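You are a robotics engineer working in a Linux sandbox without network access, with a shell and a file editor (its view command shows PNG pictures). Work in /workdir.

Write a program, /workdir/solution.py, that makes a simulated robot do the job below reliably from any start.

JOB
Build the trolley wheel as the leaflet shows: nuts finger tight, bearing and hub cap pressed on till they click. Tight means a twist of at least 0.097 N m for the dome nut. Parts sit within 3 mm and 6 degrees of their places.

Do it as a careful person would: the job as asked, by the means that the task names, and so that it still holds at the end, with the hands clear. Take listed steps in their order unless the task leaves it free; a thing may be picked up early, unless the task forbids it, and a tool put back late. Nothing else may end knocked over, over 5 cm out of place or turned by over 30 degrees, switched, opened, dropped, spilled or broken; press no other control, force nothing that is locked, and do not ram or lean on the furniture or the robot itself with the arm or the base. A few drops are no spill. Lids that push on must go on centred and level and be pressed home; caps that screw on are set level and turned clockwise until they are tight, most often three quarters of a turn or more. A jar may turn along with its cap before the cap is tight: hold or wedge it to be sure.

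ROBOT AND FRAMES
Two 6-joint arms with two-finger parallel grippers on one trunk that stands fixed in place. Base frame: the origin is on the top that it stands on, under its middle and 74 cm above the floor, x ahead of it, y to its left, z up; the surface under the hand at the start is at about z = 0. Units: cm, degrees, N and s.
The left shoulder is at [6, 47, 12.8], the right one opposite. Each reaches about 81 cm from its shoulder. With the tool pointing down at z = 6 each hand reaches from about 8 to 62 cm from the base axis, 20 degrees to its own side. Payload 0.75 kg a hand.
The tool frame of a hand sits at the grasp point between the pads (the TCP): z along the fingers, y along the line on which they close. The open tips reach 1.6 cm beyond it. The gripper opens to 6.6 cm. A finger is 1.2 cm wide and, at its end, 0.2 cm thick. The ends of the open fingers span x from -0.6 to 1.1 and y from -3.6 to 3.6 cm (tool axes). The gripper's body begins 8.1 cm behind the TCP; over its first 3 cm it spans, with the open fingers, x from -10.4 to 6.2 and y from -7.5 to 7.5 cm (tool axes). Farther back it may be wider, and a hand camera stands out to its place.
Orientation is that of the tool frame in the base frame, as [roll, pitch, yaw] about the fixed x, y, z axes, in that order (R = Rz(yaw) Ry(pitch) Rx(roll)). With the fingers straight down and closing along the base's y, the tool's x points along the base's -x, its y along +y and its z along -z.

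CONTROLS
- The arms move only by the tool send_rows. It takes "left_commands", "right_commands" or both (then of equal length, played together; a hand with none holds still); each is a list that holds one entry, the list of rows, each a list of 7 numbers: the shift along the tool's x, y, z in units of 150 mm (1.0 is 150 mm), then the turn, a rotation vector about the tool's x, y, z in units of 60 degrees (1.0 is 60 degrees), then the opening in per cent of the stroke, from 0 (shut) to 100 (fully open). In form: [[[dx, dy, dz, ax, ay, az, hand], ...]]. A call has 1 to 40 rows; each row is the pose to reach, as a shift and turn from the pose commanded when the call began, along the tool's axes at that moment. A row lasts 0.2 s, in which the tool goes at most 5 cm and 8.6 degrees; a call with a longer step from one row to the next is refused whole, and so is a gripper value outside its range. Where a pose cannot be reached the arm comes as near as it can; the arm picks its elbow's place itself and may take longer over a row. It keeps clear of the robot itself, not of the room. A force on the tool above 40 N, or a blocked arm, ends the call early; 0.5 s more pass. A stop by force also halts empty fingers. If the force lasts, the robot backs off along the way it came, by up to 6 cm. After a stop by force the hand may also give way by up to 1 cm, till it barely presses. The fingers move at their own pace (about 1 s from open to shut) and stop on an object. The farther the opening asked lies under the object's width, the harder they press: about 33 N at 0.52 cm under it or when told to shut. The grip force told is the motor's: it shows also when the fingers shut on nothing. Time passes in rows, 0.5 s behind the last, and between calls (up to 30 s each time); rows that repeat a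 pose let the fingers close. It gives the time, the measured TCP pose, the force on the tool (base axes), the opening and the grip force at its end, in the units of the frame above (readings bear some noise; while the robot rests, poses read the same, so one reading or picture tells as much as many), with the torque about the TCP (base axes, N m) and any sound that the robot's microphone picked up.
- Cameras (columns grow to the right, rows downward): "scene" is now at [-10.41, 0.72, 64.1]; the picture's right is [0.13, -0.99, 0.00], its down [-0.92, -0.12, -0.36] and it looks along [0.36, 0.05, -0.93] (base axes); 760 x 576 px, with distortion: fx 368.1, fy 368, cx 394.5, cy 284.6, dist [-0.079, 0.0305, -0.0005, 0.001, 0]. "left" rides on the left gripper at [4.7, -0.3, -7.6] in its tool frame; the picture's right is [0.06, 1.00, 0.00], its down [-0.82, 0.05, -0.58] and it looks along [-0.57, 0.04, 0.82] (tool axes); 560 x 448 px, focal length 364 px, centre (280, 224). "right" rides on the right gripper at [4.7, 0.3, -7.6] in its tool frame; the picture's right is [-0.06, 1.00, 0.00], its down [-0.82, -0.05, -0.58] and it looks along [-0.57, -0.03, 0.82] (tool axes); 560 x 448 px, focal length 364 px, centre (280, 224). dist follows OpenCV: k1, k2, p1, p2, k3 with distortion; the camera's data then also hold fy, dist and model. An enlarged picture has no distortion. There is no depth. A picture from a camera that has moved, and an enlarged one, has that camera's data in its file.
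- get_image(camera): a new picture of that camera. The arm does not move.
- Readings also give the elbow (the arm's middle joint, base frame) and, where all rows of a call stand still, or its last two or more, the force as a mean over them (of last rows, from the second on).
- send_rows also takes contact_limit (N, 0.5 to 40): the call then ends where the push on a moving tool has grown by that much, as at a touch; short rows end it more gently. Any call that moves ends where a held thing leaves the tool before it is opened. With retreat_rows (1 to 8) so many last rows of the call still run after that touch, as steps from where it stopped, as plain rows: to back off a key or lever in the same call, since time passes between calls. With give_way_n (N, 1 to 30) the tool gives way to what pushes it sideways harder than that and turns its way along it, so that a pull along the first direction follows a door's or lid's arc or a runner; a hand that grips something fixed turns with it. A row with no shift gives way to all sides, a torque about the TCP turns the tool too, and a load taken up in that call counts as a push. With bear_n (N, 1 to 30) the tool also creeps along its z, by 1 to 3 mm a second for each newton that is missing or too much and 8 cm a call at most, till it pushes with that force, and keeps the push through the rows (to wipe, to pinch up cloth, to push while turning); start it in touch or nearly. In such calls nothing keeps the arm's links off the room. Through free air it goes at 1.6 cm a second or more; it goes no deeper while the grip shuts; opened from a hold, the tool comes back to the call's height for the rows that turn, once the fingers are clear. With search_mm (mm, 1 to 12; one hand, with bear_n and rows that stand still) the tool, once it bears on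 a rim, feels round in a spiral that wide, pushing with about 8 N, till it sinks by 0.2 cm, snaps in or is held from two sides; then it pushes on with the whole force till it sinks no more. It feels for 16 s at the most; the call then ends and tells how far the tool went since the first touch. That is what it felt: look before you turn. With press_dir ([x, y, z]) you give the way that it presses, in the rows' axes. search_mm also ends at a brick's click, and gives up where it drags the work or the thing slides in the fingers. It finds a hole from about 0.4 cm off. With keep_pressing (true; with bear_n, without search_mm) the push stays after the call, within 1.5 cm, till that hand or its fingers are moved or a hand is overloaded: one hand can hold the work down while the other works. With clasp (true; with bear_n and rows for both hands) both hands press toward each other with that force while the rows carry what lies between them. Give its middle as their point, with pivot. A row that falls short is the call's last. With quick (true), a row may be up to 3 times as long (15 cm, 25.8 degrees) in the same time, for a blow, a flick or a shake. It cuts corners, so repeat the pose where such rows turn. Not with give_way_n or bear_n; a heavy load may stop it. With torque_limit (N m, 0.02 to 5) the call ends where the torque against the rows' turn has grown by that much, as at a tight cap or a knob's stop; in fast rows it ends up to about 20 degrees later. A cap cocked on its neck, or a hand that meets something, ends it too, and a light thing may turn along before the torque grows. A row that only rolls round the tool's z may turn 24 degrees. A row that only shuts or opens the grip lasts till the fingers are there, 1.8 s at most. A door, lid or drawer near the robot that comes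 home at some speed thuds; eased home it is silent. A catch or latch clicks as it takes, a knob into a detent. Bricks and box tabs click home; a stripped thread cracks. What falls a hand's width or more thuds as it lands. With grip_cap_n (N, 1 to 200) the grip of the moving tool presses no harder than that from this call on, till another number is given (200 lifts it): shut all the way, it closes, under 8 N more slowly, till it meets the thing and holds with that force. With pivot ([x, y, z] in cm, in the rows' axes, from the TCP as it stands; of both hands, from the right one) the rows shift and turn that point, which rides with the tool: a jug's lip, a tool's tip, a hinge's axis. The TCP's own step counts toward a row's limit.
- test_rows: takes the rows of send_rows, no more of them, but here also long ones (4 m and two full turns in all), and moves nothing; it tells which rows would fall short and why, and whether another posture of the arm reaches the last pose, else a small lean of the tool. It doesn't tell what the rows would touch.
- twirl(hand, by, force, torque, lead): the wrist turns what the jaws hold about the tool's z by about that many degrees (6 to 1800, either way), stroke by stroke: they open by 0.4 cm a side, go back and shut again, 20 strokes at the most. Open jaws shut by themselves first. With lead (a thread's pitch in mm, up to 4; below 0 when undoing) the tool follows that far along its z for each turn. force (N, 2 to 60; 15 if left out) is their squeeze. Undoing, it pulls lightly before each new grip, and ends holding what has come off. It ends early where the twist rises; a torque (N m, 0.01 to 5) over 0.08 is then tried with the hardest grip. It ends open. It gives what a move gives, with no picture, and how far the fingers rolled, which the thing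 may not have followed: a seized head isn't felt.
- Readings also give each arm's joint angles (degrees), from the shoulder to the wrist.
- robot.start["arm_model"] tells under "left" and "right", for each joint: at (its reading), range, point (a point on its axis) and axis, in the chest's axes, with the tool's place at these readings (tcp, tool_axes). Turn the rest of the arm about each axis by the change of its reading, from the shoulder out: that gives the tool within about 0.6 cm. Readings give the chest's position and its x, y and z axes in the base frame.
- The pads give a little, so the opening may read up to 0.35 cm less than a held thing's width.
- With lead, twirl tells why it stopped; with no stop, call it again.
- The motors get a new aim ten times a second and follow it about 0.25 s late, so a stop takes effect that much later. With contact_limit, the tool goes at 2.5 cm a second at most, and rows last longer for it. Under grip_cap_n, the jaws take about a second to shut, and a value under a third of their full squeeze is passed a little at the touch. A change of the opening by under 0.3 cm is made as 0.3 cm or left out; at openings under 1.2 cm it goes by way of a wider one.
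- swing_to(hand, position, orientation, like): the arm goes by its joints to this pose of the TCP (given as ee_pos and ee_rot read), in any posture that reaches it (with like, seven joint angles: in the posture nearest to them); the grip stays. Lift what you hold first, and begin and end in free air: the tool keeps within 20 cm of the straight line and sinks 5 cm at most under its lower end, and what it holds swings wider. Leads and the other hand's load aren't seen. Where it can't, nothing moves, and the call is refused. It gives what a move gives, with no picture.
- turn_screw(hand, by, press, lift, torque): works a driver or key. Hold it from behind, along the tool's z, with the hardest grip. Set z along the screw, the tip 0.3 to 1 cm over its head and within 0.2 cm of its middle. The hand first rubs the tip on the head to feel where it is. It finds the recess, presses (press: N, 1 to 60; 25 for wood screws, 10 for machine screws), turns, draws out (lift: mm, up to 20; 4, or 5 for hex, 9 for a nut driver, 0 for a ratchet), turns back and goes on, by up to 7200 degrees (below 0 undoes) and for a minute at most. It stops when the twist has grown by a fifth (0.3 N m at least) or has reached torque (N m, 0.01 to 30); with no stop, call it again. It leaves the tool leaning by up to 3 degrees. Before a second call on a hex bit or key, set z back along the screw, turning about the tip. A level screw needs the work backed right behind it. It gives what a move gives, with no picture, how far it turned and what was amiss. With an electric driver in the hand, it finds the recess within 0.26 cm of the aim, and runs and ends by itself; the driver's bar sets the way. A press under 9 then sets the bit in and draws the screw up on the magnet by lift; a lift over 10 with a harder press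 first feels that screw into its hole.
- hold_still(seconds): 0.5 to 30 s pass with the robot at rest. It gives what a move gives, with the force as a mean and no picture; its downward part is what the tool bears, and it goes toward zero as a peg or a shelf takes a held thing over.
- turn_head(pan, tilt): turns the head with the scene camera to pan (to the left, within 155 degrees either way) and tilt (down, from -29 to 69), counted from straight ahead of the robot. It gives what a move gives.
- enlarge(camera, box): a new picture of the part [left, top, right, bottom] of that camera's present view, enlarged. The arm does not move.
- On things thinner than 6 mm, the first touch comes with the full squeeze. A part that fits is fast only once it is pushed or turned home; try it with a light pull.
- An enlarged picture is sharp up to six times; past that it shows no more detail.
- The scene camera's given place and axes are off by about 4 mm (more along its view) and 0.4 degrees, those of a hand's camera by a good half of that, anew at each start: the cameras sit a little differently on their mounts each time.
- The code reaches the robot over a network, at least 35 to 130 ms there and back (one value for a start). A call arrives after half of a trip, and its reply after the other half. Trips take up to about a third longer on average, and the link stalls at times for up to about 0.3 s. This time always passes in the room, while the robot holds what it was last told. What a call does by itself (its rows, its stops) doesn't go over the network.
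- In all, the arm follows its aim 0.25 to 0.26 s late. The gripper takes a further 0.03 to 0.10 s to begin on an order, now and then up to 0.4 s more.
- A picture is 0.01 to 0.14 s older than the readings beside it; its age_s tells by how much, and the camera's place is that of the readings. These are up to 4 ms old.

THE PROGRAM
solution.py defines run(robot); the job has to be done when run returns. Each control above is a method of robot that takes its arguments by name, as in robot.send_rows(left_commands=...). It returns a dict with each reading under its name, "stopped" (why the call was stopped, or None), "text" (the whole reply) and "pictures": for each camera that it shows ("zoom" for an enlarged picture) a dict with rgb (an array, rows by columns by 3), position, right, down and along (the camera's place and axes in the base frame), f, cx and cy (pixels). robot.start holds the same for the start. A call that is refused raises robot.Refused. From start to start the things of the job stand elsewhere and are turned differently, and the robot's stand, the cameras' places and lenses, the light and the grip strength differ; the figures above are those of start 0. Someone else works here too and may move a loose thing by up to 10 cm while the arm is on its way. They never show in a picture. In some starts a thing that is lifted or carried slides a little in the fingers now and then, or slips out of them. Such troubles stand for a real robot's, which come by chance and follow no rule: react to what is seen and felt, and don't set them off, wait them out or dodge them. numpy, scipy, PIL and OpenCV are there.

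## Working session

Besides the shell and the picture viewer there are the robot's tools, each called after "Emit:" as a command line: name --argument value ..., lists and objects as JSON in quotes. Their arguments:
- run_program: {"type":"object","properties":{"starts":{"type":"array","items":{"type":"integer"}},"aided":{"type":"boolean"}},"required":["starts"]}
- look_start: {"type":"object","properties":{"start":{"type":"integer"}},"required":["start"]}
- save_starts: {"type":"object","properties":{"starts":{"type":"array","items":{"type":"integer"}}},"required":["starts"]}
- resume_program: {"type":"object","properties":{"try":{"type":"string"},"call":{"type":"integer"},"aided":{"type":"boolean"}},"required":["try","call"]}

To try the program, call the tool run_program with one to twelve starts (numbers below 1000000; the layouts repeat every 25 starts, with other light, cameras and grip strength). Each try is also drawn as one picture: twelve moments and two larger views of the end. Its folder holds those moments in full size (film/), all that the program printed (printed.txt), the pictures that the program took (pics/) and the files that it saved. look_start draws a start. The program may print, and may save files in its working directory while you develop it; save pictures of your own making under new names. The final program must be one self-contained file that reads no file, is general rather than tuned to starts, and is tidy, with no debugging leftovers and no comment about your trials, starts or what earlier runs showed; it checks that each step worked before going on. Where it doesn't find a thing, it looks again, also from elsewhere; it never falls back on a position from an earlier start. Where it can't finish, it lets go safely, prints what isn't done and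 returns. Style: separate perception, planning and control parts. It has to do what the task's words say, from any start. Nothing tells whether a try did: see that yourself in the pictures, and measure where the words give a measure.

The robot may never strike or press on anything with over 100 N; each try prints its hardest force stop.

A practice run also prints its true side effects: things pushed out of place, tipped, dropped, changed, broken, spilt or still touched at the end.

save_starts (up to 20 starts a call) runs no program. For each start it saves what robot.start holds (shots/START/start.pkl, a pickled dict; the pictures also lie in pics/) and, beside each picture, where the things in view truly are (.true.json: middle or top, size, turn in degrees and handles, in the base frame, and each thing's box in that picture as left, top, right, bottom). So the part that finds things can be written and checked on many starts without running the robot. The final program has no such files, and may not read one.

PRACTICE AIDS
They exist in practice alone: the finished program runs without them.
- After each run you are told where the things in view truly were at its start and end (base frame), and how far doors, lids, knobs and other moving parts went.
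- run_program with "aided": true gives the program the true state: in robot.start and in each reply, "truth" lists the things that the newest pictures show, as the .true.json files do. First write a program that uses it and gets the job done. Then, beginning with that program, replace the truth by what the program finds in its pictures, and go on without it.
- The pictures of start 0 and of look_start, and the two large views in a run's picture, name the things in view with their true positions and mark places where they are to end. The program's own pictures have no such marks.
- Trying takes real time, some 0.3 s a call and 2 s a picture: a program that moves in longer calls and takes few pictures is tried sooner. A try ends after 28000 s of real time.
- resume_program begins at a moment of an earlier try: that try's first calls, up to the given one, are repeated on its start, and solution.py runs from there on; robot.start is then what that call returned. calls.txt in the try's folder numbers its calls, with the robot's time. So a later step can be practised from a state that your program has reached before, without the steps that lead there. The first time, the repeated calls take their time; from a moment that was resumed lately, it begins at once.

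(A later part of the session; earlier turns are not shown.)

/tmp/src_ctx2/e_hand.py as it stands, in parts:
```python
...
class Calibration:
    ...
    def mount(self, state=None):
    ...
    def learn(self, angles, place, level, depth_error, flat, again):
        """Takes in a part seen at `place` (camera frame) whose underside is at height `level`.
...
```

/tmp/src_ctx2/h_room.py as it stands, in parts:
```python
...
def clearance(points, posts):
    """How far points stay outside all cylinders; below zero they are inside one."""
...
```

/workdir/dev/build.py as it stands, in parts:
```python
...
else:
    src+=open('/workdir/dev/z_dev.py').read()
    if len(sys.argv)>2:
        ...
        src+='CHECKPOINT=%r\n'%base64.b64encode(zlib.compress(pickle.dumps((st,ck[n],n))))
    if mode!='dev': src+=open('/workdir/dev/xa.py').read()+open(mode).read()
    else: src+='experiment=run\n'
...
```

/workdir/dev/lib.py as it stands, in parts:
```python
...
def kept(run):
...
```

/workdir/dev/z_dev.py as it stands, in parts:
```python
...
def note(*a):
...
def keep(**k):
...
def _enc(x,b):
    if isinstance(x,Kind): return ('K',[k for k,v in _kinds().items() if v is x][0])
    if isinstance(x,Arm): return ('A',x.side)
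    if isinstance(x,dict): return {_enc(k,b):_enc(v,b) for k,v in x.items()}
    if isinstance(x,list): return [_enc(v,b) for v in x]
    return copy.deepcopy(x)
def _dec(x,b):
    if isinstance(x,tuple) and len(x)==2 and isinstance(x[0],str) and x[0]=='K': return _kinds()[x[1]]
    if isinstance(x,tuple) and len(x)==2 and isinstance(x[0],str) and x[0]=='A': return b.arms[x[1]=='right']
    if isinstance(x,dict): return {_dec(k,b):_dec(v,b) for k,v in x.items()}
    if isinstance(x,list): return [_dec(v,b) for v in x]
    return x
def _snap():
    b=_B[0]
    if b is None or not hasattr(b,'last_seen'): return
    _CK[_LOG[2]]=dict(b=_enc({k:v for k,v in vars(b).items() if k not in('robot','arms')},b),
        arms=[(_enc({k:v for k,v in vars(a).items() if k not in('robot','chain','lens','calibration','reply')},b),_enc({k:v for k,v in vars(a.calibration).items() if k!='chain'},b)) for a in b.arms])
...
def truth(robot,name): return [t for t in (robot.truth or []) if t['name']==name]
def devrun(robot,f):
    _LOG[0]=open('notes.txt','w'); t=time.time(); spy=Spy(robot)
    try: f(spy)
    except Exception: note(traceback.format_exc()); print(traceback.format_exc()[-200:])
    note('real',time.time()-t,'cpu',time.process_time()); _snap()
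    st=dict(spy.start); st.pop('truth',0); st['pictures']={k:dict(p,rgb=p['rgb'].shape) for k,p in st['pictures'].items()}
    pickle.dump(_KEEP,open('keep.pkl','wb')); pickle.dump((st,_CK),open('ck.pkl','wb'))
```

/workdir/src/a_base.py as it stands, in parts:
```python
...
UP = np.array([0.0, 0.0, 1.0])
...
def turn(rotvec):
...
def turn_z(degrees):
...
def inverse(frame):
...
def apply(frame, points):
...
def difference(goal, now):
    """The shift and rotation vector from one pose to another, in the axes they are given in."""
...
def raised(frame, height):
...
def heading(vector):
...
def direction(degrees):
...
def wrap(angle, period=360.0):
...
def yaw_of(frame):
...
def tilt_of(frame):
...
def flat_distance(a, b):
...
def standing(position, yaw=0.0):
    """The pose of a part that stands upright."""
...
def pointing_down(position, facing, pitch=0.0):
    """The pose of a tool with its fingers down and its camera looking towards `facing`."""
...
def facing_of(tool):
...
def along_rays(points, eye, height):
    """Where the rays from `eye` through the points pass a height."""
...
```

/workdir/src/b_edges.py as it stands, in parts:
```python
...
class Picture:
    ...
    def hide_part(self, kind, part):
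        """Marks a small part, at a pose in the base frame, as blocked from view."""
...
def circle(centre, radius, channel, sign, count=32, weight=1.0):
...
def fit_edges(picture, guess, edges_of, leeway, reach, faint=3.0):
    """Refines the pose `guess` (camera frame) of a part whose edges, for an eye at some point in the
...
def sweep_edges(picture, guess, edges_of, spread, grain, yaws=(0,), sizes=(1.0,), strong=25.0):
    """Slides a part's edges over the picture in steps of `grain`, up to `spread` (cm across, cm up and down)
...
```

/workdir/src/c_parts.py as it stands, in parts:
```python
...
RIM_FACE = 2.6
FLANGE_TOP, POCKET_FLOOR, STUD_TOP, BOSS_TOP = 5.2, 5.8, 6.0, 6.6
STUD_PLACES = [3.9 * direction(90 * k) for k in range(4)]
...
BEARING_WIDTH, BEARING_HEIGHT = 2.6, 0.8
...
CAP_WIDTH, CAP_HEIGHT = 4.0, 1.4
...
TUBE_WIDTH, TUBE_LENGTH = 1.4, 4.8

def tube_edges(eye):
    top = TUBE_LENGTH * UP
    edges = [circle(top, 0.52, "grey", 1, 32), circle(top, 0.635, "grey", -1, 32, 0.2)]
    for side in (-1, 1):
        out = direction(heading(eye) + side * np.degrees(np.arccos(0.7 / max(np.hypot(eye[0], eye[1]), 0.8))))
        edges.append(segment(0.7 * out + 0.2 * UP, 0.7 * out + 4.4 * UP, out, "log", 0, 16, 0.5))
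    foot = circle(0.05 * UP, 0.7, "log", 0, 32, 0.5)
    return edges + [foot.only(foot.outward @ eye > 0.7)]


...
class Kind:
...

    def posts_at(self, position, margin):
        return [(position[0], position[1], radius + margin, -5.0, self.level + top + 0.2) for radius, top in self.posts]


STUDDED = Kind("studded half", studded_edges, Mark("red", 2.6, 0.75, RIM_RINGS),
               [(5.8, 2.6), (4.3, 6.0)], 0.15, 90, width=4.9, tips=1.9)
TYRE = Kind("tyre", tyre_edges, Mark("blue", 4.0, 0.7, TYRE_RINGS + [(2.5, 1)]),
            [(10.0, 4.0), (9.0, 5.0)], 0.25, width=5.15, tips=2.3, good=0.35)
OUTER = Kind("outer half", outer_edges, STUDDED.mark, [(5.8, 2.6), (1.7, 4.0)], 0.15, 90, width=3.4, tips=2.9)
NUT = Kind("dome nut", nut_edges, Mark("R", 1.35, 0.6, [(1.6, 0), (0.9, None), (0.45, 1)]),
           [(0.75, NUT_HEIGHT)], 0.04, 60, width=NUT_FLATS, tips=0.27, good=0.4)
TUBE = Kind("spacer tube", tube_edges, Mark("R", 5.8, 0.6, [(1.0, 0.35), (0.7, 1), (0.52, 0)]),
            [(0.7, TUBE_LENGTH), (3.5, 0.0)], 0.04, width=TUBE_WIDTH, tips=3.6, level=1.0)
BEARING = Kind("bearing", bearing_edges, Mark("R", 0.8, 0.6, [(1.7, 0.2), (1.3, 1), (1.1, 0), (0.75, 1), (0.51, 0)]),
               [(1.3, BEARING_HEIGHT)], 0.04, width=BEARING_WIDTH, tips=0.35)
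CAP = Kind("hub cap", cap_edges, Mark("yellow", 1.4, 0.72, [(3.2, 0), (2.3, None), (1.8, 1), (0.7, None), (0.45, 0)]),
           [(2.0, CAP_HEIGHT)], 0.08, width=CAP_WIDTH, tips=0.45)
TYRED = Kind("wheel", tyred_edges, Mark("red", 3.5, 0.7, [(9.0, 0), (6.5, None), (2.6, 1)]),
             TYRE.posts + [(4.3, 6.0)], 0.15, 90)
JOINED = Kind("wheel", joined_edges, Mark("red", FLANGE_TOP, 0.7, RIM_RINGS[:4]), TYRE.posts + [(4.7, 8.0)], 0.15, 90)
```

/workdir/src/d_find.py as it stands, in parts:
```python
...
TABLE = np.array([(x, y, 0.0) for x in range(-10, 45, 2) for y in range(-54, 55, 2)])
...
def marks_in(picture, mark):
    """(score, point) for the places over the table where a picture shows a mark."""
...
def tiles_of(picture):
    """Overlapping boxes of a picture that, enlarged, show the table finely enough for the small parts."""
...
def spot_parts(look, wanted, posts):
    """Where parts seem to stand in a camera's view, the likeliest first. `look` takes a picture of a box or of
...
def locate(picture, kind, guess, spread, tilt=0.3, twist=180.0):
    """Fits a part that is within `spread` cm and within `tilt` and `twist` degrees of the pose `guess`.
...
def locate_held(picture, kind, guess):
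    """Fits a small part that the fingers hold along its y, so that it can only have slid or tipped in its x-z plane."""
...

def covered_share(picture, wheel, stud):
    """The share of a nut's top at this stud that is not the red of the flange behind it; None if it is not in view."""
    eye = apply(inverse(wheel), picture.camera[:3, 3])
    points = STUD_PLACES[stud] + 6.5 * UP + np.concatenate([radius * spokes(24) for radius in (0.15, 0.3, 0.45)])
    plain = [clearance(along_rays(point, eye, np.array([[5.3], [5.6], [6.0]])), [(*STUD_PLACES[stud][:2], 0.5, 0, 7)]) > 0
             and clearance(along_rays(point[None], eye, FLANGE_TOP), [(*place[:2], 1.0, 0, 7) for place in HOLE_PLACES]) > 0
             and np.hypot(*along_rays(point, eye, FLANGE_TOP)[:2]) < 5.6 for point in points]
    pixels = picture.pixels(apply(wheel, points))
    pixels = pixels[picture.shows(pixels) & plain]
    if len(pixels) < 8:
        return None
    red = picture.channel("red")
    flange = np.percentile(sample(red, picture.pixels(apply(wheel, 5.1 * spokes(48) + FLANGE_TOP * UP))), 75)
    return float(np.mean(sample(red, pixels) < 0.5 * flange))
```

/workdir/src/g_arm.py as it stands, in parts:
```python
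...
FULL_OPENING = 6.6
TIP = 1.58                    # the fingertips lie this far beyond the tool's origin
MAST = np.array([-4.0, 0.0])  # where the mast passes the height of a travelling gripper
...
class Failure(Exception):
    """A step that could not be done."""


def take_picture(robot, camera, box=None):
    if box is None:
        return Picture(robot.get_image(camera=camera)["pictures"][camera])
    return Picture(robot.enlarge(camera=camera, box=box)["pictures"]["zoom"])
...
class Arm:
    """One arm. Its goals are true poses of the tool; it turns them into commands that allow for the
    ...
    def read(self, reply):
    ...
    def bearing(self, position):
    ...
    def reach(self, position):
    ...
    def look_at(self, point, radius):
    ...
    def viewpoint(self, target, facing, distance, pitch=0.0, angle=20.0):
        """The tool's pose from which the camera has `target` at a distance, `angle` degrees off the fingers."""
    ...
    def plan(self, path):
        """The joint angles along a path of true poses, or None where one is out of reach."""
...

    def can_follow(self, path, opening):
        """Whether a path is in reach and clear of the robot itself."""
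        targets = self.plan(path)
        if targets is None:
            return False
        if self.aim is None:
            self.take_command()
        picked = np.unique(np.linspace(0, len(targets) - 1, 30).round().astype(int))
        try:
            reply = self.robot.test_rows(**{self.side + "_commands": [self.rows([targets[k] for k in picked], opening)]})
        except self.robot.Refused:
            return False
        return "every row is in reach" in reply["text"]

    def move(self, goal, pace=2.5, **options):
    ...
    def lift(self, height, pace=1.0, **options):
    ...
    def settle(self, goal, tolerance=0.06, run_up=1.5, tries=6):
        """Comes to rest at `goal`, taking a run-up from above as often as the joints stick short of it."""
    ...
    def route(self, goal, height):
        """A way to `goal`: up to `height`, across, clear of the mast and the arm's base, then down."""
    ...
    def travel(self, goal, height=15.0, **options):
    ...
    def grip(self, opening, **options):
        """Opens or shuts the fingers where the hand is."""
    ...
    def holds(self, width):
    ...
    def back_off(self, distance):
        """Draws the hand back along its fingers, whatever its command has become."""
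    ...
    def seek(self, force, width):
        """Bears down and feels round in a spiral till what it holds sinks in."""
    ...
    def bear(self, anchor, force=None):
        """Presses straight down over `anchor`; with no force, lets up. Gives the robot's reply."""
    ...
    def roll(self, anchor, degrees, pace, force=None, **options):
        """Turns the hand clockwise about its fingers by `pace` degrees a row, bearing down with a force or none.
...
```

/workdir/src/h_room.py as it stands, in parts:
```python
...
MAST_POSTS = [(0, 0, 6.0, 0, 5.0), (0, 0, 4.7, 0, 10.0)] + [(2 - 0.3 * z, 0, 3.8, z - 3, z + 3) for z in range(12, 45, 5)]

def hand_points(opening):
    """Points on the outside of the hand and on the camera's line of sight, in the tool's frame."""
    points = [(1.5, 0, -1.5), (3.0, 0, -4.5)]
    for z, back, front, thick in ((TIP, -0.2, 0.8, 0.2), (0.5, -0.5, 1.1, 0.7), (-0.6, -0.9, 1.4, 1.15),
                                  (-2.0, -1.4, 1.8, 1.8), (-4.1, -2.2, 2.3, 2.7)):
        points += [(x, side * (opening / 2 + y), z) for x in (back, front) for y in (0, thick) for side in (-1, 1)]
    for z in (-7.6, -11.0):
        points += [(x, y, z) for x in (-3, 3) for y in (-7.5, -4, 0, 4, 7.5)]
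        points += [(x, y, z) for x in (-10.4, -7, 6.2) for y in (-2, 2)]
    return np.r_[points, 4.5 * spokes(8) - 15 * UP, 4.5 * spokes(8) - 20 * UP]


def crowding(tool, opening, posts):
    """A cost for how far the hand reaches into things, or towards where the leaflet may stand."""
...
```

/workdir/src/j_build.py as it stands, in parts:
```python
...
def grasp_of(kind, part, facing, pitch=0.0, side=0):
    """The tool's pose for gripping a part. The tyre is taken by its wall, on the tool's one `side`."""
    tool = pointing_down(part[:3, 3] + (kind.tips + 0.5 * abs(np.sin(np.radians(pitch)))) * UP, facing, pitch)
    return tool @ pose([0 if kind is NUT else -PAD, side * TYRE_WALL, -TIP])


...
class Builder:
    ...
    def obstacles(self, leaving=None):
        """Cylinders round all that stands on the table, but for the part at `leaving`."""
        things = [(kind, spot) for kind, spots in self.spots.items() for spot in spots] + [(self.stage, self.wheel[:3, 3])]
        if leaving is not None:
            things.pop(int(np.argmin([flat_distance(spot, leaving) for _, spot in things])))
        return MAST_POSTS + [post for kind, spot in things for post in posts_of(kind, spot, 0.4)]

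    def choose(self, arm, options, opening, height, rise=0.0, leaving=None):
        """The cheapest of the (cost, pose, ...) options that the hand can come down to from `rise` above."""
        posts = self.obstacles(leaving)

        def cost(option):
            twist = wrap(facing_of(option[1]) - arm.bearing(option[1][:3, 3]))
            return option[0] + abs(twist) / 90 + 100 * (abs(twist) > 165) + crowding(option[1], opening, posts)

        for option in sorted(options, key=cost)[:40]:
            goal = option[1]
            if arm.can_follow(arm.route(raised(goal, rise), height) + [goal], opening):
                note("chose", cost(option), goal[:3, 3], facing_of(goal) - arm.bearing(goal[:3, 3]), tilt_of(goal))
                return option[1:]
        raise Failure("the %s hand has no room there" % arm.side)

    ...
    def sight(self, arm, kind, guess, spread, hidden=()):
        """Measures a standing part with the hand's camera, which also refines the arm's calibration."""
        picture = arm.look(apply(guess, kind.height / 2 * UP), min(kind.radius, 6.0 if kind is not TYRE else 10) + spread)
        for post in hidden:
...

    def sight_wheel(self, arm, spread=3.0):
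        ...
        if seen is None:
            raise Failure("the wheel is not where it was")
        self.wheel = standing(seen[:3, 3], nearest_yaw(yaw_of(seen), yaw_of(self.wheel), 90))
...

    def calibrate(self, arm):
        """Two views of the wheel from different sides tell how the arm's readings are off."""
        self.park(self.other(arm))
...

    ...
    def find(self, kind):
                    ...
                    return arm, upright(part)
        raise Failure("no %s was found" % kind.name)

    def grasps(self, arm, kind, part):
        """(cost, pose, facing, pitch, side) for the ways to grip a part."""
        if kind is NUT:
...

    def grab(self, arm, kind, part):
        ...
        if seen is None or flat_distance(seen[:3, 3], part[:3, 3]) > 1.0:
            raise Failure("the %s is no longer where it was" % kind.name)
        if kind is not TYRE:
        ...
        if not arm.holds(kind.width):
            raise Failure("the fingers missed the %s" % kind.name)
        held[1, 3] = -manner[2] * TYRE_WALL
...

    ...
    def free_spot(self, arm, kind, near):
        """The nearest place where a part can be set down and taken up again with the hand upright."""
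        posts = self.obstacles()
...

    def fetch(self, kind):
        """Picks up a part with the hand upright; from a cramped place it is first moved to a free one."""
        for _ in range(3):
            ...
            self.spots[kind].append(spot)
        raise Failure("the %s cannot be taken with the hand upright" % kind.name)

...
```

```bash
cd /workdir && rm src/j_build.py && python3 - <<'E'
s=open('src/c_parts.py').read()
s=s.replace('''def tube_edges(eye):
    top = TUBE_LENGTH * UP
    edges = [circle(top, 0.52, "grey", 1, 32), circle(top, 0.635, "grey", -1, 32, 0.2)]
''','''def tube_top_edges(eye):
    return [circle(TUBE_LENGTH * UP, 0.52, "grey", 1, 32), circle(TUBE_LENGTH * UP, 0.635, "grey", -1, 32, 0.2)]


def tube_edges(eye):
    edges = tube_top_edges(eye)
''')
s=s.replace('''    def posts_at(self''','''    def posts_at(self''')
s=s.rstrip('\n')+'''

# What shows of a small part on the wheel, and how high on the part that is.
TOPS = {NUT: (nut_top_edges, 1.0), TUBE: (tube_top_edges, TUBE_LENGTH), BEARING: (bearing_edges, BEARING_HEIGHT),
        CAP: (cap_edges, CAP_HEIGHT)}


'''
open('src/c_parts.py','w').write(s)
s=open('src/d_find.py').read()
s=s.replace('''def covered_share''','''def height_over_seat(picture, kind, seat, most):
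    """How far a small part stands over its seat, up to `most`; None if it is not on the seat's axis."""
    edges, top = TOPS[kind]
    eye = picture.camera[:3, 3]
    place = inverse(picture.camera) @ raised(seat, most / 2)
    rough = sweep_edges(picture, place, edges, (0.15 + 0.15 * most, 0.15 + 0.35 * most), kind.grain,
                        np.arange(0, kind.symmetry + 1, 6))
    fit = max((fit_edges(picture, each, edges, (0.3, 0.3, 0.5, 0.3, 0.3, 6 if kind.symmetry else 0.01), 2.5 * kind.grain)
               for each in rough[:3]), key=lambda fit: fit.count)
    heights = np.arange(-0.6, most + 0.6, 0.02)
    ray = along_rays(apply(fit.pose, top * UP), eye, seat[2, 3] + top + heights[:, None])
    aside = np.linalg.norm(ray[:, :2] - seat[:2, 3], axis=1)
    note("height", kind.name, fit.share, fit.count, heights[aside.argmin()], aside.min())
    keep(picture=picture, tag="seated " + kind.name, kind=edges.__name__, guess=seat, place=fit.place)
    return heights[aside.argmin()] if fit.share > 0.4 and aside.min() < 0.2 else None


def covered_share''')
open('src/d_find.py','w').write(s)
s=open('src/h_room.py').read()
open('src/h_room.py','w').write(s.rstrip('\n')+'\n\n\n')
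E
cat > src/j_bench.py <<'E'
# ======================================================================================
# Planning: looking for parts, picking them up and setting them down
# ======================================================================================
PAD = 0.3            # the middle of the finger pads lies this far along the tool's x
TYRE_WALL = 7.42     # radius of the middle of the tyre's wall
CARRY = 8.0          # height of a carried part's underside
LOOKOUTS = [(16, 20), (4, 22), (30, 20), (22, 40)]


def upright(frame):
    return standing(frame[:3, 3], yaw_of(frame))


def nearest_yaw(yaw, wanted, symmetry):
    return wanted + wrap(yaw - wanted, symmetry) if symmetry else wanted


def grasp_of(kind, part, facing, pitch=0.0, side=0):
    """The tool's pose for gripping a part. The tyre is taken by its wall, on the tool's one `side`."""
    tool = pointing_down(part[:3, 3] + (kind.tips + 0.5 * abs(np.sin(np.radians(pitch)))) * UP, facing, pitch)
    return tool @ pose([0 if kind is NUT else -PAD, side * TYRE_WALL, -TIP])


def opening_for(kind):
    return min(FULL_OPENING, kind.width + (0.7 if kind is STUDDED else 1.5))


def carry_height(kind):
    return CARRY + kind.tips + TIP


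class Load:
    """A part in a hand. `held` is its pose in the tool's frame."""

    def __init__(self, arm, kind, held):
        self.arm, self.kind, self.held = arm, kind, held

    @property
    def pose(self):
        return self.arm.tool @ self.held


class Bench:
    """What is known of the table, and the handling of the parts on it."""

    def __init__(self, robot):
        self.robot = robot
        self.arms = [Arm(robot, side) for side in ("left", "right")]
        self.fixtures = MAST_POSTS + [(*arm.shoulder[:2], *post) for arm in self.arms for post in BASE_POSTS]
        self.loose = {TYRE: 1, OUTER: 1, NUT: 4, TUBE: 1, BEARING: 1, CAP: 1}
        self.spots = {kind: [] for kind in self.loose}
        self.wheel = None
        self.stage = STUDDED     # what the wheel looks like by now
        self.nuts = {}           # stud -> whether the nut on it is tight
        self.load = None
        self.last_seen = {}      # arm -> the kind that it last looked at
        self.tried = []          # the poses chosen in this step, and in its failed attempts
        self.shunned = []

    # ---- room ----
    def arm_for(self, position):
        arm = min(self.arms, key=lambda arm: arm.reach(position))
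        self.park(self.other(arm))
        return arm

    def other(self, arm):
        return self.arms[1 - self.arms.index(arm)]

    def park(self, arm):
        home = pointing_down(arm.shoulder * [1, 1, 0] + [24, 0, 22], 0)
        if np.linalg.norm(difference(home, arm.tool)[:3]) > 3:
            arm.travel(home, 16)

    def obstacles(self, leaving=None):
        """Cylinders round all that stands on the table, but for the part at `leaving`."""
        things = [(kind, spot) for kind, spots in self.spots.items() for spot in spots] + [(self.stage, self.wheel[:3, 3])]
        return self.fixtures + [post for kind, spot in things for post in kind.posts_at(spot, 0.4)
                                if leaving is None or flat_distance(spot, leaving) > 1.5]

    def choose(self, arm, options, opening, height, rise=0.0, leaving=None):
        """The cheapest of the (cost, pose, ...) options that the hand can come down to from `rise` above,
        with some room to spare."""
        posts = self.obstacles(leaving)

        def cost(option):
            twist = wrap(facing_of(option[1]) - arm.bearing(option[1][:3, 3]))
            shunned = sum(np.abs(difference(option[1], other) * [1, 1, 1, 8, 8, 8]).max() < 1.5 for other in self.shunned)
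            return option[0] + abs(twist) / 90 + 100 * (abs(twist) > 165) + shunned + crowding(option[1], opening, posts)

        for option in sorted(options, key=cost)[:50]:
            goal = option[1]
            spare = [pose(0.6 * direction(angle) + z * UP) @ goal for z in (1.5, -0.3) for angle in (0, 90, 180, 270)]
            if arm.can_follow(arm.route(raised(goal, rise), height), opening, spare):
                note("chose", cost(option), goal[:3, 3], wrap(facing_of(goal) - arm.bearing(goal[:3, 3])), tilt_of(goal))
                self.tried.append(goal)
                return option[1:]
        raise Failure("the %s hand has no room there" % arm.side)

    def free_spot(self, arm, kind, near):
        """The nearest place where a part can be set down and taken up again with the hand upright."""
        posts = self.obstacles()
        places = [place for place in TABLE if 5 < place[0] < 31 and abs(place[1]) < 47 and 24 < arm.reach(place) < 48
                  and flat_distance(place, MAST) > 21]
        return min(places, key=lambda place: flat_distance(place, near)
                   + 20 * max(0.0, kind.posts[0][0] + 3.5 - clearance(place[None], posts)))

    # ---- looking ----
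    def view(self, arm, target, distance, twist=0.0, height=14.0):
        """Takes an empty hand to where its camera has a good view of a point."""
        views = [(abs(pitch) / 20 + abs(aside) / 45, arm.viewpoint(target, arm.bearing(target) + twist + aside, distance, pitch))
                 for aside in range(-90, 91, 30) for pitch in (0, -15, 15, -30)]
        arm.travel(self.choose(arm, views, FULL_OPENING, height)[0], height, opening=FULL_OPENING)

    def lookouts(self):
        """Yields picture takers that overlook the table: the scene camera, then the hands from several places."""
        for arm in self.arms:
            self.park(arm)
        yield lambda box=None: take_picture(self.robot, "scene", box)
        for x, y in LOOKOUTS:
            for arm in self.arms:
                target = np.array([x, y * np.sign(arm.shoulder[1]), 0])
                self.park(self.other(arm))
                try:
                    self.view(arm, target, 32, height=18)
                except Failure:
                    continue
                yield arm.look

    def take_stock(self, look):
        """Adds the loose parts that a camera shows to those that are known."""
        wanted = {kind: count for kind, count in self.loose.items() if count}
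        for kind, spots in spot_parts(look, wanted, self.fixtures + self.stage.posts_at(self.wheel[:3, 3], 0.0)).items():
            others = [old for old in self.spots[kind] if all(flat_distance(old, new) > 2.5 for new in spots)]
            self.spots[kind] = (spots + others)[:self.loose[kind]]

    def survey(self):
        for look in self.lookouts():
            self.take_stock(look)
            if all(len(self.spots[kind]) == count for kind, count in self.loose.items()):
                return

    def wheel_picture(self, arm, point, radius):
        """A picture round a point, with the nuts on the wheel and the part in the hand masked."""
        picture = arm.look_at(point, radius)
        for stud in self.nuts:
            picture.hide_part(NUT, self.wheel @ pose(STUD_PLACES[stud] + FLANGE_TOP * UP))
        if self.load and self.load.arm is arm and not self.load.kind.large:
            picture.hide_part(self.load.kind, self.load.pose)
        return picture

    def sight(self, arm, kind, guess, spread):
        """Measures a standing part with the hand's camera, which also refines the arm's calibration."""
        picture = self.wheel_picture(arm, apply(guess, kind.height / 2 * UP), min(kind.radius, 10 if kind is TYRE else 6) + spread)
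        fit = locate(picture, kind, guess, spread, 6.0 if kind.large else 0.3)
        if fit is None:
            return None
        if kind is STUDDED:
            twin = locate(picture, OUTER, fit.pose, 0.5, 2.0)
            if twin and twin.share > fit.share:
                return None
        flat = bool(kind.large and kind.symmetry)
        level = min((0.0, kind.level), key=lambda level: abs(fit.pose[2, 3] - level))
        arm.calibration.learn(arm.angles, fit.place, level, 0.003 if flat else 0.008, flat, self.last_seen.get(arm) is kind)
        self.last_seen[arm] = kind
        return arm.tool @ arm.calibration.mount() @ fit.place

    def sight_wheel(self, arm, spread=3.0):
        """Measures the wheel, where it was last or else anywhere in the hand's view."""
        seen = self.sight(arm, self.stage, self.wheel, spread)
        if seen is None:
            for _, point in sorted(marks_in(arm.look(), self.stage.mark), key=lambda mark: flat_distance(mark[1], self.wheel[:3, 3])):
                self.wheel = standing(point * [1, 1, 0], yaw_of(self.wheel))
                seen = self.sight(arm, self.stage, self.wheel, 3.0)
                if seen is not None:
                    break
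            else:
                raise WheelLost("the wheel is not where it was")
        self.wheel = standing(seen[:3, 3], nearest_yaw(yaw_of(seen), yaw_of(self.wheel), 90))
        return seen

    def find_wheel(self):
        """Looks for the wheel all over the table."""
        yaw = 0.0 if self.wheel is None else yaw_of(self.wheel)
        for look in self.lookouts():
            for spot in sorted(spot_parts(look, {self.stage: 2}, self.fixtures)[self.stage], key=lambda spot: abs(spot[1])):
                self.wheel = standing(spot, yaw)
                arm = self.arm_for(spot)
                try:
                    self.view(arm, spot + 3 * UP, 26, height=18)
                    return self.sight_wheel(arm, 4.0)
                except Failure:
                    continue
        raise Failure("the %s was not found" % self.stage.name)

    def calibrate(self, arm):
        """Two views of the wheel from different sides tell how the arm's readings are off."""
        self.park(self.other(arm))
        for distance, twist in ((24, 0), (20, 45 * np.sign(arm.shoulder[1]))):
            self.view(arm, apply(self.wheel, 3 * UP), distance, twist, 18)
            self.sight_wheel(arm)

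    def inspect_spots(self, kind):
        """Takes a close look at the places where a kind of part was seen, till one is there."""
        while self.spots[kind]:
            spot = max(self.spots[kind], key=lambda spot: np.hypot(spot[0], spot[1]))
            arm = self.arm_for(spot)
            guess = standing([spot[0], spot[1], kind.level])
            self.spots[kind] = [other for other in self.spots[kind] if other is not spot]
            self.view(arm, apply(guess, kind.height / 2 * UP), 17 + kind.radius)
            self.last_seen[arm] = None
            part = self.sight(arm, kind, guess, 4.0 if kind.large else 2.5)
            if part is not None:
                self.spots[kind].append(part[:3, 3])
                return arm, upright(part)
        return None

    def find(self, kind):
        """Gives a loose part's pose and the arm that has just seen it."""
        found, lookouts = self.inspect_spots(kind), self.lookouts()
        while found is None:
            look = next(lookouts, None)
            if look is None:
                raise Failure("no %s was found" % kind.name)
            self.take_stock(look)
            found = self.inspect_spots(kind)
        return found

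    # ---- handling ----
    def grasps(self, arm, kind, part):
        """(cost, pose, facing, pitch, side) for the ways to grip a part."""
        if kind is NUT:
            facings = yaw_of(part) + np.arange(0, 360, 60)
        elif kind is STUDDED:
            facings = yaw_of(part) + np.arange(45, 360, 90)
        else:
            facings = arm.bearing(part[:3, 3]) + np.arange(0, 360, 20)
        pitches = (0,) if kind.large else (0, -15, 15, -30, 30)
        side = int(np.sign(arm.shoulder[1])) if kind is TYRE else 0
        return [(3 * (pitch != 0) + abs(pitch) / 30, grasp_of(kind, part, facing, pitch, side), facing, pitch, side)
                for facing in facings for pitch in pitches]

    def grab(self, arm, kind, part):
        """Grips a part that the arm has seen, and lifts it a little."""
        opening, rise = opening_for(kind), max(3.5, kind.height - kind.tips + 2)
        grasp, facing, pitch, side = self.choose(arm, self.grasps(arm, kind, part), opening, 11, rise, part[:3, 3])
        arm.travel(raised(grasp, rise), 11, opening=FULL_OPENING if kind.large else opening + 1.0)
        seen = self.sight(arm, kind, part, 0.8)
        if seen is None or flat_distance(seen[:3, 3], part[:3, 3]) > 1.0:
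            raise Failure("the %s is no longer where it was" % kind.name)
        if kind is not TYRE:
            part = standing(seen[:3, 3], nearest_yaw(yaw_of(seen), yaw_of(part), kind.symmetry))
        if not kind.large:
            facing = nearest_yaw(yaw_of(part), facing, kind.symmetry)
            part = standing(part[:3, 3], facing)
        grasp = grasp_of(kind, part, facing, pitch, side)
        arm.grip(opening)
        arm.settle(raised(grasp, rise - 2.5) if kind.large else grasp, 0.1 if kind.large else 0.06, 1.0)
        if kind.large:
            arm.move(grasp, 0.5)
        held = inverse(arm.tool) @ part
        held[1, 3] = -side * TYRE_WALL
        arm.grip(0)
        note("grabbed", kind.name, held[:3, 3], arm.width)
        if not arm.holds(kind.width):
            raise Failure("the fingers missed the %s" % kind.name)
        self.load = Load(arm, kind, held)
        if kind in self.spots:
            self.spots[kind] = [spot for spot in self.spots[kind] if flat_distance(spot, part[:3, 3]) > 1.5]
        arm.lift(1.0 if kind is STUDDED else 3.0, 0.5, free=False)
        return self.load

    def release(self, rise):
        arm, kind, self.load = self.load.arm, self.load.kind, None
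        arm.grip(min(opening_for(kind), kind.width + 0.9))
        arm.lift(rise, free=False)

    def set_down(self, spot, height):
        """Stands the load on the table."""
        load = self.load
        turned = load.arm.bearing(spot) - load.arm.bearing(load.pose[:3, 3]) if load.kind is not STUDDED else 0
        part = standing([spot[0], spot[1], 0], yaw_of(load.pose) + turned)
        load.arm.travel(raised(part, 1.0) @ inverse(load.held), height)
        load.arm.move(raised(part, -0.1) @ inverse(load.held), 0.3, free=False)
        self.release(load.kind.height - load.kind.tips + 2)

    def set_aside(self):
        kind = self.load.kind
        spot = self.free_spot(self.load.arm, kind, self.load.pose[:3, 3])
        self.set_down(spot, carry_height(kind))
        self.spots[kind].append(spot)

    def fetch(self, kind):
        """Picks up a part with the hand upright; from a cramped place it is first moved to a free one."""
        for _ in range(3):
            arm, part = self.find(kind)
            if tilt_of(self.grab(arm, kind, part).held) < 8:
                return self.load
            self.set_aside()
        raise Failure("the %s cannot be taken with the hand upright" % kind.name)

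    def clear_hands(self):
        """Sets down what is still held and parks the hands."""
        reply = self.robot.hold_still(seconds=0.5)
        for arm in self.arms:
            arm.read(reply)
            if not (self.load and self.load.arm is arm and arm.holds(self.load.kind.width)):
                self.load = None if self.load and self.load.arm is arm else self.load
                arm.grip(min(FULL_OPENING, arm.width + 0.8))
            if arm.tool[2, 3] < 13:
                arm.back_off(4)
        if self.load:
            self.park(self.other(self.load.arm))
            if self.load.kind is STUDDED:
                self.set_down(self.wheel[:3, 3], 0.0)
            else:
                self.set_aside()
        for arm in self.arms:
            self.park(arm)


E
cat > src/k_build.py <<'E'
# ======================================================================================
# Planning: the steps of the leaflet
# ======================================================================================
PITCH = 0.125                                  # of the studs' thread
THREAD_START = 5.85                            # where a nut's underside rests before it is turned
FREE_RUN = 360 * (THREAD_START - FLANGE_TOP) / PITCH - 200
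SEAT_TORQUE, TIGHT_TORQUE = 0.06, 0.145
NUT_OPENING = 2.0
SEATS = {TUBE: POCKET_FLOOR - TUBE_LENGTH, BEARING: POCKET_FLOOR, CAP: 5.4}
ATTEMPTS = 6


class Builder(Bench):
    def attempt(self, step, *arguments):
        """Runs a step; after a failure it clears the hands and starts the step afresh."""
        self.shunned = []
        for attempt in range(ATTEMPTS):
            self.tried = []
            try:
                return step(*arguments)
            except Failure as failure:
                note("FAILURE", failure)
                if attempt == ATTEMPTS - 1:
                    raise
                self.shunned += self.tried[-1:]
                self.clear_hands()
                if isinstance(failure, WheelLost):
                    self.find_wheel()

    def prepare(self):
        self.find_wheel()
        for arm in sorted(self.arms, key=lambda arm: arm.reach(self.wheel[:3, 3])):
            self.calibrate(arm)
        self.survey()

    def make_room(self):
        """Shifts the studded half a little if the tyre would meet the mast or a loose part."""
        here, posts = self.wheel[:3, 3] * [1, 1, 0], self.obstacles(self.wheel[:3, 3])
        shifts = [distance * direction(angle) for distance in (0, 1.5, 2.5, 3.5) for angle in range(0, 360, 15)]
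        shift = min(shifts, key=lambda shift: np.linalg.norm(shift)
                    + 5 * max(0.0, 11.0 - clearance((here + shift)[None], posts)))
        if np.linalg.norm(shift) > 0:
            arm = self.arm_for(here)
            self.view(arm, here + 3 * UP, 22)
            self.sight_wheel(arm)
            self.grab(arm, STUDDED, self.wheel)
            self.wheel = pose(shift) @ self.wheel
            self.set_down(self.wheel[:3, 3], 0.0)

    # ---- the large parts, guided by the other hand's camera ----
    def watch(self, eye):
        """Places a hand so that it sees the wheel from the side, clear of the other hand."""
        target = apply(self.wheel, 4 * UP)
        views = [((38 - distance) / 4 + (pitch + 20) / 20, eye.viewpoint(target, eye.bearing(target), distance, pitch, angle))
                 for distance in (38, 34, 30) for pitch, angle in ((-20, 27), (-5, 40))]
        eye.travel(self.choose(eye, views, FULL_OPENING, 20)[0], 20, opening=FULL_OPENING)

    def carry_watched(self, hover, offset, tolerance):
        """Brings the load to `hover` above the table, centred on the wheel and turned by `offset` and some
        quarter turns against it. Gives the tool's pose for that."""
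        load = self.load
        arm, kind, eye = load.arm, load.kind, self.other(load.arm)
        self.watch(eye)
        self.sight_wheel(eye)
        goal = self.wheel[:3, 3] + hover * UP
        options = [(0, standing(goal + 2 * UP, yaw_of(self.wheel) + offset + yaw) @ inverse(load.held)) for yaw in range(0, 360, 90)]
        tool, = self.choose(arm, options, 0, carry_height(kind), leaving=goal)
        arm.travel(tool, carry_height(kind))
        expected, spread = load.pose, 3.0
        for _ in range(5):
            fit = locate(eye.look_at(apply(expected, 2.5 * UP), kind.radius + spread), kind, expected, spread, 8.0)
            if fit is None or not arm.holds(kind.width):
                raise Failure("the %s does not show in the hand" % kind.name)
            expected, spread = standing(goal, nearest_yaw(yaw_of(self.wheel), yaw_of(fit.pose), kind.symmetry)), 1.0
            miss = difference(expected, fit.pose)
            tool = pose(load.pose[:3, 3] + miss[:3], turn(miss[3:]) @ load.pose[:3, :3]) @ inverse(load.held)
            note("watched", miss[:3], np.degrees(miss[3:]))
            if np.linalg.norm(miss[:2]) < tolerance and abs(miss[2]) < 0.4 and np.linalg.norm(miss[3:]) < tolerance / 4:
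                break
            arm.settle(tool, tolerance, 1.0, 3)
        return tool

    def fit_tyre(self):
        load = self.fetch(TYRE)
        arm, eye = load.arm, self.other(load.arm)
        seat = raised(self.carry_watched(6.0, 45 - heading(inverse(load.held)[:3, 3]), 0.15), -5.55)
        arm.move(seat, 0.4, free=False)
        note("tyre down", difference(arm.tool, seat))
        if arm.tool[2, 3] - seat[2, 3] > 1.0:
            raise Failure("the tyre does not go down over the studded half")
        self.release(7.0)
        self.park(arm)
        fit = locate(eye.look_at(apply(self.wheel, 2.5 * UP), 11), TYRE, self.wheel, 1.0, 8.0)
        note(truth(self.robot, "trolley tyre"), truth(self.robot, "studded rim half"), self.wheel[:3, 3])
        self.stage, self.loose[TYRE] = TYRED, 0

    def fit_outer_half(self):
        arm = self.fetch(OUTER).arm
        seat = raised(self.carry_watched(STUD_TOP + 0.5, 0, 0.06), RIM_FACE - STUD_TOP - 0.5)
        for height in (2.6, 1.0, 0.0):
            arm.move(raised(seat, height), 0.25, free=False)
            note("outer down", height, difference(arm.tool, raised(seat, height)), arm.reply[arm.side + "_force"])
            if arm.tool[2, 3] - seat[2, 3] > height + 0.25:
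                arm.seek(6, 0.3)
                note("searched", difference(arm.tool, seat))
                break
        if arm.tool[2, 3] - seat[2, 3] > 0.6:
            raise Failure("the outer half does not go down over the studs")
        self.load = None
        arm.grip(OUTER.width + 1.0)
        arm.back_off(4)
        self.stage, self.loose[OUTER] = JOINED, 0
        self.park(arm)
        self.sight_wheel(self.other(arm))
        note(truth(self.robot, "outer rim half"), truth(self.robot, "studded rim half"), truth(self.robot, "trolley tyre"))

    # ---- the small parts, guided by the carrying hand's camera ----
    def check_load(self):
        """Measures how a small part sits in the fingers."""
        load = self.load
        fit = locate_held(load.arm.look_at(apply(load.pose, load.kind.height / 2 * UP), 2.6), load.kind, load.pose)
        if not load.arm.holds(load.kind.width):
            raise Failure("the %s has slipped out of the fingers" % load.kind.name)

    def measure_wheel_closely(self, arm):
        fit = locate(self.wheel_picture(arm, apply(self.wheel, FLANGE_TOP * UP), 7), JOINED, self.wheel, 0.5, 0.5, 6)
        if fit is None:
            raise WheelLost("the wheel does not show beside the fingers")
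        self.wheel = standing(fit.pose[:3, 3], nearest_yaw(yaw_of(fit.pose), yaw_of(self.wheel), 90))

    def bring_over(self, spot, facings):
        """Brings the load to a `spot` in the wheel's frame. `facings` are (cost, facing), also in the wheel's frame.
        Gives the tool's pose."""
        load = self.load
        arm, height = load.arm, carry_height(load.kind)

        def tool_for(facing):
            return self.wheel @ standing(spot, facing) @ inverse(upright_in_hand(load.held))

        _, facing = self.choose(arm, [(cost, tool_for(facing), facing) for cost, facing in facings], 2.0, height, 0, self.wheel[:3, 3])
        view = arm.viewpoint(apply(self.wheel, FLANGE_TOP * UP), yaw_of(self.wheel) + facing, 19, angle=27)
        arm.travel(raised(view, max(0.0, height - view[2, 3])), height)
        self.check_load()
        self.sight_wheel(arm)
        arm.travel(raised(tool_for(facing), 1.5), 0)
        for _ in range(4):
            arm.settle(tool_for(facing), 0.05, 1.2, 3)
            self.check_load()
            self.measure_wheel_closely(arm)
            miss = difference(tool_for(facing), arm.tool)
            note("hover miss", miss[:3], np.degrees(miss[3:]), true_miss(self.robot, load.kind, spot))
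            if np.linalg.norm(miss[:2]) < 0.07:
                break
        return tool_for(facing)

    def height_of(self, arm, kind, seat, most):
        """How far a small part on the wheel stands over its `seat` (wheel's frame), or None if it is not there."""
        target = apply(self.wheel, FLANGE_TOP * UP)
        view = arm.viewpoint(target, facing_of(arm.tool), 17, angle=28)
        arm.travel(view, 0)
        arm.grip(FULL_OPENING)
        self.sight_wheel(arm, 1.5)
        seat = self.wheel @ pose(seat)
        return height_over_seat(arm.look_at(apply(seat, (TOPS[kind][1] + most / 2) * UP), 2.5), kind, seat, most)

    def roll_window(self, arm):
        """The range of the last joint, in degrees, over which the hand can turn where it is."""
        now, ends = np.degrees(arm.angles[5]), []
        for way in (-1, 1):
            for end in way * np.arange(152, -150, -30):
                path = [arm.tool @ pose(rotation=turn_z(angle - now)) for angle in np.linspace(now, end, 30)]
                if crowding(path[-1], 0, MAST_POSTS) < 1.5 and arm.can_follow(path, arm.opening):
                    break
            ends.append(end)
        if ends[1] - ends[0] < 120:
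            raise Failure("the hand has no room to turn the nut")
        return ends

    def regrip(self, arm, anchor, low):
        """Opens, turns back by as many of the nut's flats as there is room for, and shuts."""
        arm.bear(anchor)
        arm.grip(NUT_OPENING)
        arm.roll(anchor, -60 * ((np.degrees(arm.angles[5]) - low + 2) // 60), 20)
        arm.grip(0)
        if not arm.holds(NUT.width):
            raise Failure("the nut is not between the fingers")

    def run_down(self, arm, anchor, window, free_run):
        """Turns a nut stroke by stroke till it meets the flange: briskly for `free_run` degrees, then slowly."""
        turned, start = 0.0, arm.tool[2, 3]
        while turned < FREE_RUN + 1200:
            if window[1] - np.degrees(arm.angles[5]) < 30:
                self.regrip(arm, anchor, window[0])
            room = window[1] - np.degrees(arm.angles[5])
            brisk = free_run - turned > 30
            stroke, stopped = arm.roll(anchor, min(room, free_run - turned if brisk else 180), 20 if brisk else 6, 3.0,
                                       torque_limit=SEAT_TORQUE)
            turned += stroke
            note("stroke", round(turned), arm.tool[2, 3] - start, arm.width, stopped, true_nut(self.robot, anchor))
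            if stopped:
                return
        raise Failure("the nut does not come down")

    def tighten(self, arm, anchor, window):
        """Slackens a seated nut so that the torque is counted from nothing, and turns it slowly till it is tight.
        The hand bears down to keep the wheel from turning along."""
        arm.roll(anchor, -30, 6, 8.0)
        if window[1] - np.degrees(arm.angles[5]) < 70:
            self.regrip(arm, anchor, window[0])
        arm.roll(anchor, 8, 4, 8.0)
        turned, stopped = arm.roll(anchor, 50, 1.5, 8.0, torque_limit=TIGHT_TORQUE)
        note("tight", turned, stopped, arm.width, true_nut(self.robot, anchor))
        if not stopped:
            raise Failure("the nut does not get tight")

    def fit_nut(self, stud):
        arm = self.fetch(NUT).arm
        inward = 90 * stud + 180
        tool = self.bring_over(STUD_PLACES[stud] + (STUD_TOP + 0.25) * UP,
                               [(abs(aside) / 60, inward + aside) for aside in range(-75, 76, 15)])
        window = self.roll_window(arm)
        anchor = raised(tool, THREAD_START - STUD_TOP - 0.4)
        arm.move(anchor, 0.15, free=False)
        note("nut down", difference(arm.tool, anchor), window, true_nut(self.robot, anchor))
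        arm.roll(anchor, window[0] - np.degrees(arm.angles[5]), 15, 2.0)
        self.load, self.nuts[stud] = None, False
        self.loose[NUT] -= 1
        self.run_down(arm, anchor, window, FREE_RUN)
        self.tighten(arm, anchor, window)
        arm.bear(anchor)
        arm.grip(NUT_OPENING)
        arm.lift(3.0, free=False)
        arm.travel(raised(tool, 4.0), 0)
        self.height_of(arm, NUT, STUD_PLACES[stud] + FLANGE_TOP * UP, 0.8)
        note(true_nut(self.robot, anchor))
        self.nuts[stud] = True

    def bring_to_hub(self, kind, height):
        self.fetch(kind)
        return self.bring_over(height * UP, [(0, facing) for facing in range(45, 360, 90)])

    def press_home(self, arm, kind, tool, spread):
        """Presses a part on the hub down with both fingertips, harder and harder till it clicks."""
        anchor = pointing_down((0, 0, 0), facing_of(tool))
        anchor = pose(apply(self.wheel, (BOSS_TOP + kind.height + 0.4) * UP)) @ anchor @ pose([-PAD, 0, -TIP])
        arm.move(raised(anchor, 1.0), 1.0)
        arm.grip(spread)
        arm.settle(anchor, 0.07, 1.0, 3)
        arm.lift(-0.6, 0.3, free=False)
        for force in (5, 5, 10, 10, 15, 20, 25, 28, 28):
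            reply = arm.bear(anchor, force)
            note("press", force, arm.tool[2, 3] - TIP - self.wheel[2, 3], reply[arm.side + "_force"], true_miss(self.robot, kind, UP * 0))
            if "click" in reply["text"] or reply["stopped"]:
                break
        arm.bear(anchor)
        arm.lift(3.0, free=False)

    def fit_tube(self):
        tool = self.bring_to_hub(TUBE, POCKET_FLOOR + 0.35)
        arm = self.load.arm
        for depth in (1.0, POCKET_FLOOR + 0.35 + TUBE.tips - BOSS_TOP - 0.25):
            arm.move(raised(tool, -depth), 0.2, free=False)
            note("tube down", difference(arm.tool, raised(tool, -depth)), true_miss(self.robot, TUBE, UP * 0))
            if arm.tool[2, 3] - tool[2, 3] + depth > 0.35:
                arm.seek(5, 0.3)
                break
        self.load, self.loose[TUBE] = None, 0
        arm.grip(TUBE.width + 0.9)
        arm.back_off(3)
        self.height_of(arm, TUBE, SEATS[TUBE] * UP, 2.5)
        note(true_miss(self.robot, TUBE, UP * 0))

    def fit_pressed(self, kind, spread):
        tool = self.bring_to_hub(kind, BOSS_TOP + 0.3)
        arm = self.load.arm
        arm.move(raised(tool, -0.6), 0.15, free=False)
        note("set on", difference(arm.tool, tool), true_miss(self.robot, kind, UP * 0))
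        for force in (4, 8):
            arm.bear(tool, force)
            note("started", difference(arm.tool, tool), true_miss(self.robot, kind, UP * 0))
        arm.bear(tool)
        self.loose[kind] = 0
        self.release(1.0)
        self.press_home(arm, kind, tool, spread)
        self.height_of(arm, kind, SEATS[kind] * UP, 1.2)
        note(true_miss(self.robot, kind, UP * 0))


def upright_in_hand(held):
    return pose(held[:3, 3], np.diag([-1.0, 1.0, -1.0]))
E
python3 - <<'E'
s=open('/workdir/src/g_arm.py').read()
s=s.replace('''    """A step that could not be done."""
''','''    """A step that could not be done."""


class WheelLost(Failure):
    """The wheel has to be found anew."""
''')
s=s.replace('''    def can_follow(self, path, opening):
        """Whether a path is in reach and clear of the robot itself."""
        targets = self.plan(path)
''','''    def can_follow(self, path, opening, then=()):
        """Whether a path, and some further poses near its end, are in reach and clear of the robot itself."""
        targets = self.plan(path + list(then))
''')
s=s.replace('''        picked = np.unique(np.linspace(0, len(targets) - 1, 30).round().astype(int))
''','''        picked = np.unique(np.r_[np.linspace(0, len(path) - 1, 30).round(), len(path):len(targets)].astype(int))
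''')
open('/workdir/src/g_arm.py','w').write(s)
s=open('/workdir/src/h_room.py').read()
s=s.replace("\n\n\ndef hand_points","\nBASE_POSTS = [(10.5, 0, 2.0), (6.5, 0, 15.0)]\n\n\ndef hand_points",1)
open('/workdir/src/h_room.py','w').write(s)
s=open('/workdir/dev/z_dev.py').read()
s=s.replace("    if isinstance(x,Arm): return ('A',x.side)\n","    if isinstance(x,Arm): return ('A',x.side)\n    if isinstance(x,Load): return ('L',_enc(vars(x),b))\n")
s=s.replace("    if isinstance(x,dict): return {_dec","    if isinstance(x,tuple) and len(x)==2 and isinstance(x[0],str) and x[0]=='L': return Load(**_dec(x[1],b))\n    if isinstance(x,dict): return {_dec")
s=s.replace("hasattr(b,'last_seen')","hasattr(b,'shunned')")
s=s.replace("def devrun",'''TRUE={'dome nut':'dome nut','spacer tube':'spacer tube','bearing':'wheel bearing','hub cap':'hub cap'}
def true_miss(robot,kind,spot):
    w=truth(robot,'studded rim half') or truth(robot,'outer rim half'); p=truth(robot,TRUE[kind.name])
    if not w or not p: return None
    c=np.array(w[0]['centre'])*[1,1,0]; r=np.hypot(*spot[:2])
    goals=[c+r*direction(w[0]['yaw']+90*k) for k in range(4)]
    t=max(p,key=lambda t:t['centre'][2]); d=min((np.array(t['centre'])-g for g in goals),key=lambda d:np.hypot(*d[:2]))
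    return 'true',d,t['tilt']
def true_nut(robot,anchor):
    w=truth(robot,'studded rim half'); p=truth(robot,'dome nut')
    if not w or not p: return None
    t=min(p,key=lambda t:flat_distance(t['centre'],anchor[:3,3]))
    return 'nut',t['centre'],t['tilt'],'rel',round(wrap(t['yaw']-w[0]['yaw'])),'wheel',w[0]['centre'][:2],w[0]['yaw']
def devrun''')
open('/workdir/dev/z_dev.py','w').write(s)
open('/workdir/dev/xa.py','w').write('')
E
cat > dev/x3.py <<'E'
def experiment(robot):
    b=Builder(robot)
    for step in [(b.prepare,),(b.make_room,),(b.fit_tyre,),(b.fit_outer_half,),(b.fit_nut,0),(b.fit_nut,2),(b.fit_tube,),(b.fit_pressed,BEARING,1.8),(b.fit_pressed,CAP,2.2)]:
        note('=====',step[0].__name__); b.attempt(*step)
    b.clear_hands()
E
sed -i 's/^ATTEMPTS = 6/ATTEMPTS = 3/' src/k_build.py
cat > /tmp/d.py <<'E'
import sys; sys.path.insert(0,'/workdir/dev')
from lib import *
NM={OUTER:'outer rim half',TYRE:'trolley tyre',CAP:'hub cap',BEARING:'wheel bearing',TUBE:'spacer tube',NUT:'dome nut'}
fix=MAST_POSTS+[(6,y,*p) for y in(47,-47) for p in BASE_POSTS]
for run in [f'019_start{s}' for s in range(25,37)]+[f'020_start{s}' for s in (2,3,4,9)]:
    K=kept(run); T=K[0]['truth']; out=run[4:]; n=len(tiles_of(K[0]['pic']))
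    real=tiles_of; tiles_of=lambda p: list(range(1,len(K)))
    look=lambda box=None: K[box or 0]['pic']
    w=[t for t in T if t['name']=='studded rim half'][0]['centre']
    r=spot_parts(look,{STUDDED:2},fix)[STUDDED]; out+=f' tiles {n} wheel {flat_distance(min(r,key=lambda s:abs(s[1])),w):.1f}'
    S=spot_parts(look,{TYRE: 1, OUTER: 1, NUT: 4, TUBE: 1, BEARING: 1, CAP: 1},fix+STUDDED.posts_at(w,0)); tiles_of=real
    for k,sp in S.items(): out+=f' |{k.name[:5]} '+' '.join(f"{min([flat_distance(s,t['centre']) for t in T if t['name']==NM[k]],default=-1):.1f}" for s in sp)
    print(out)
E
python3 /tmp/d.py; python3 dev/build.py dev/x3.py
```

```text
Traceback (most recent call last):
  File "/tmp/d.py", line 11, in <module>
    S=spot_parts(look,{TYRE: 1, OUTER: 1, NUT: 4, TUBE: 1, BEARING: 1, CAP: 1},fix+STUDDED.posts_at(w,0)); tiles_of=real
  File "/workdir/src/d_find.py", line 55, in spot_parts
    tiles = [] if all(kind.large for kind in wanted) else [look(box) for box in tiles_of(whole)]
                                                           ~~~~^^^^^
  File "/tmp/d.py", line 8, in <lambda>
    look=lambda box=None: K[box or 0]['pic']
                          ~^^^^^^^^^^
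TypeError: list indices must be integers or slices, not list
```

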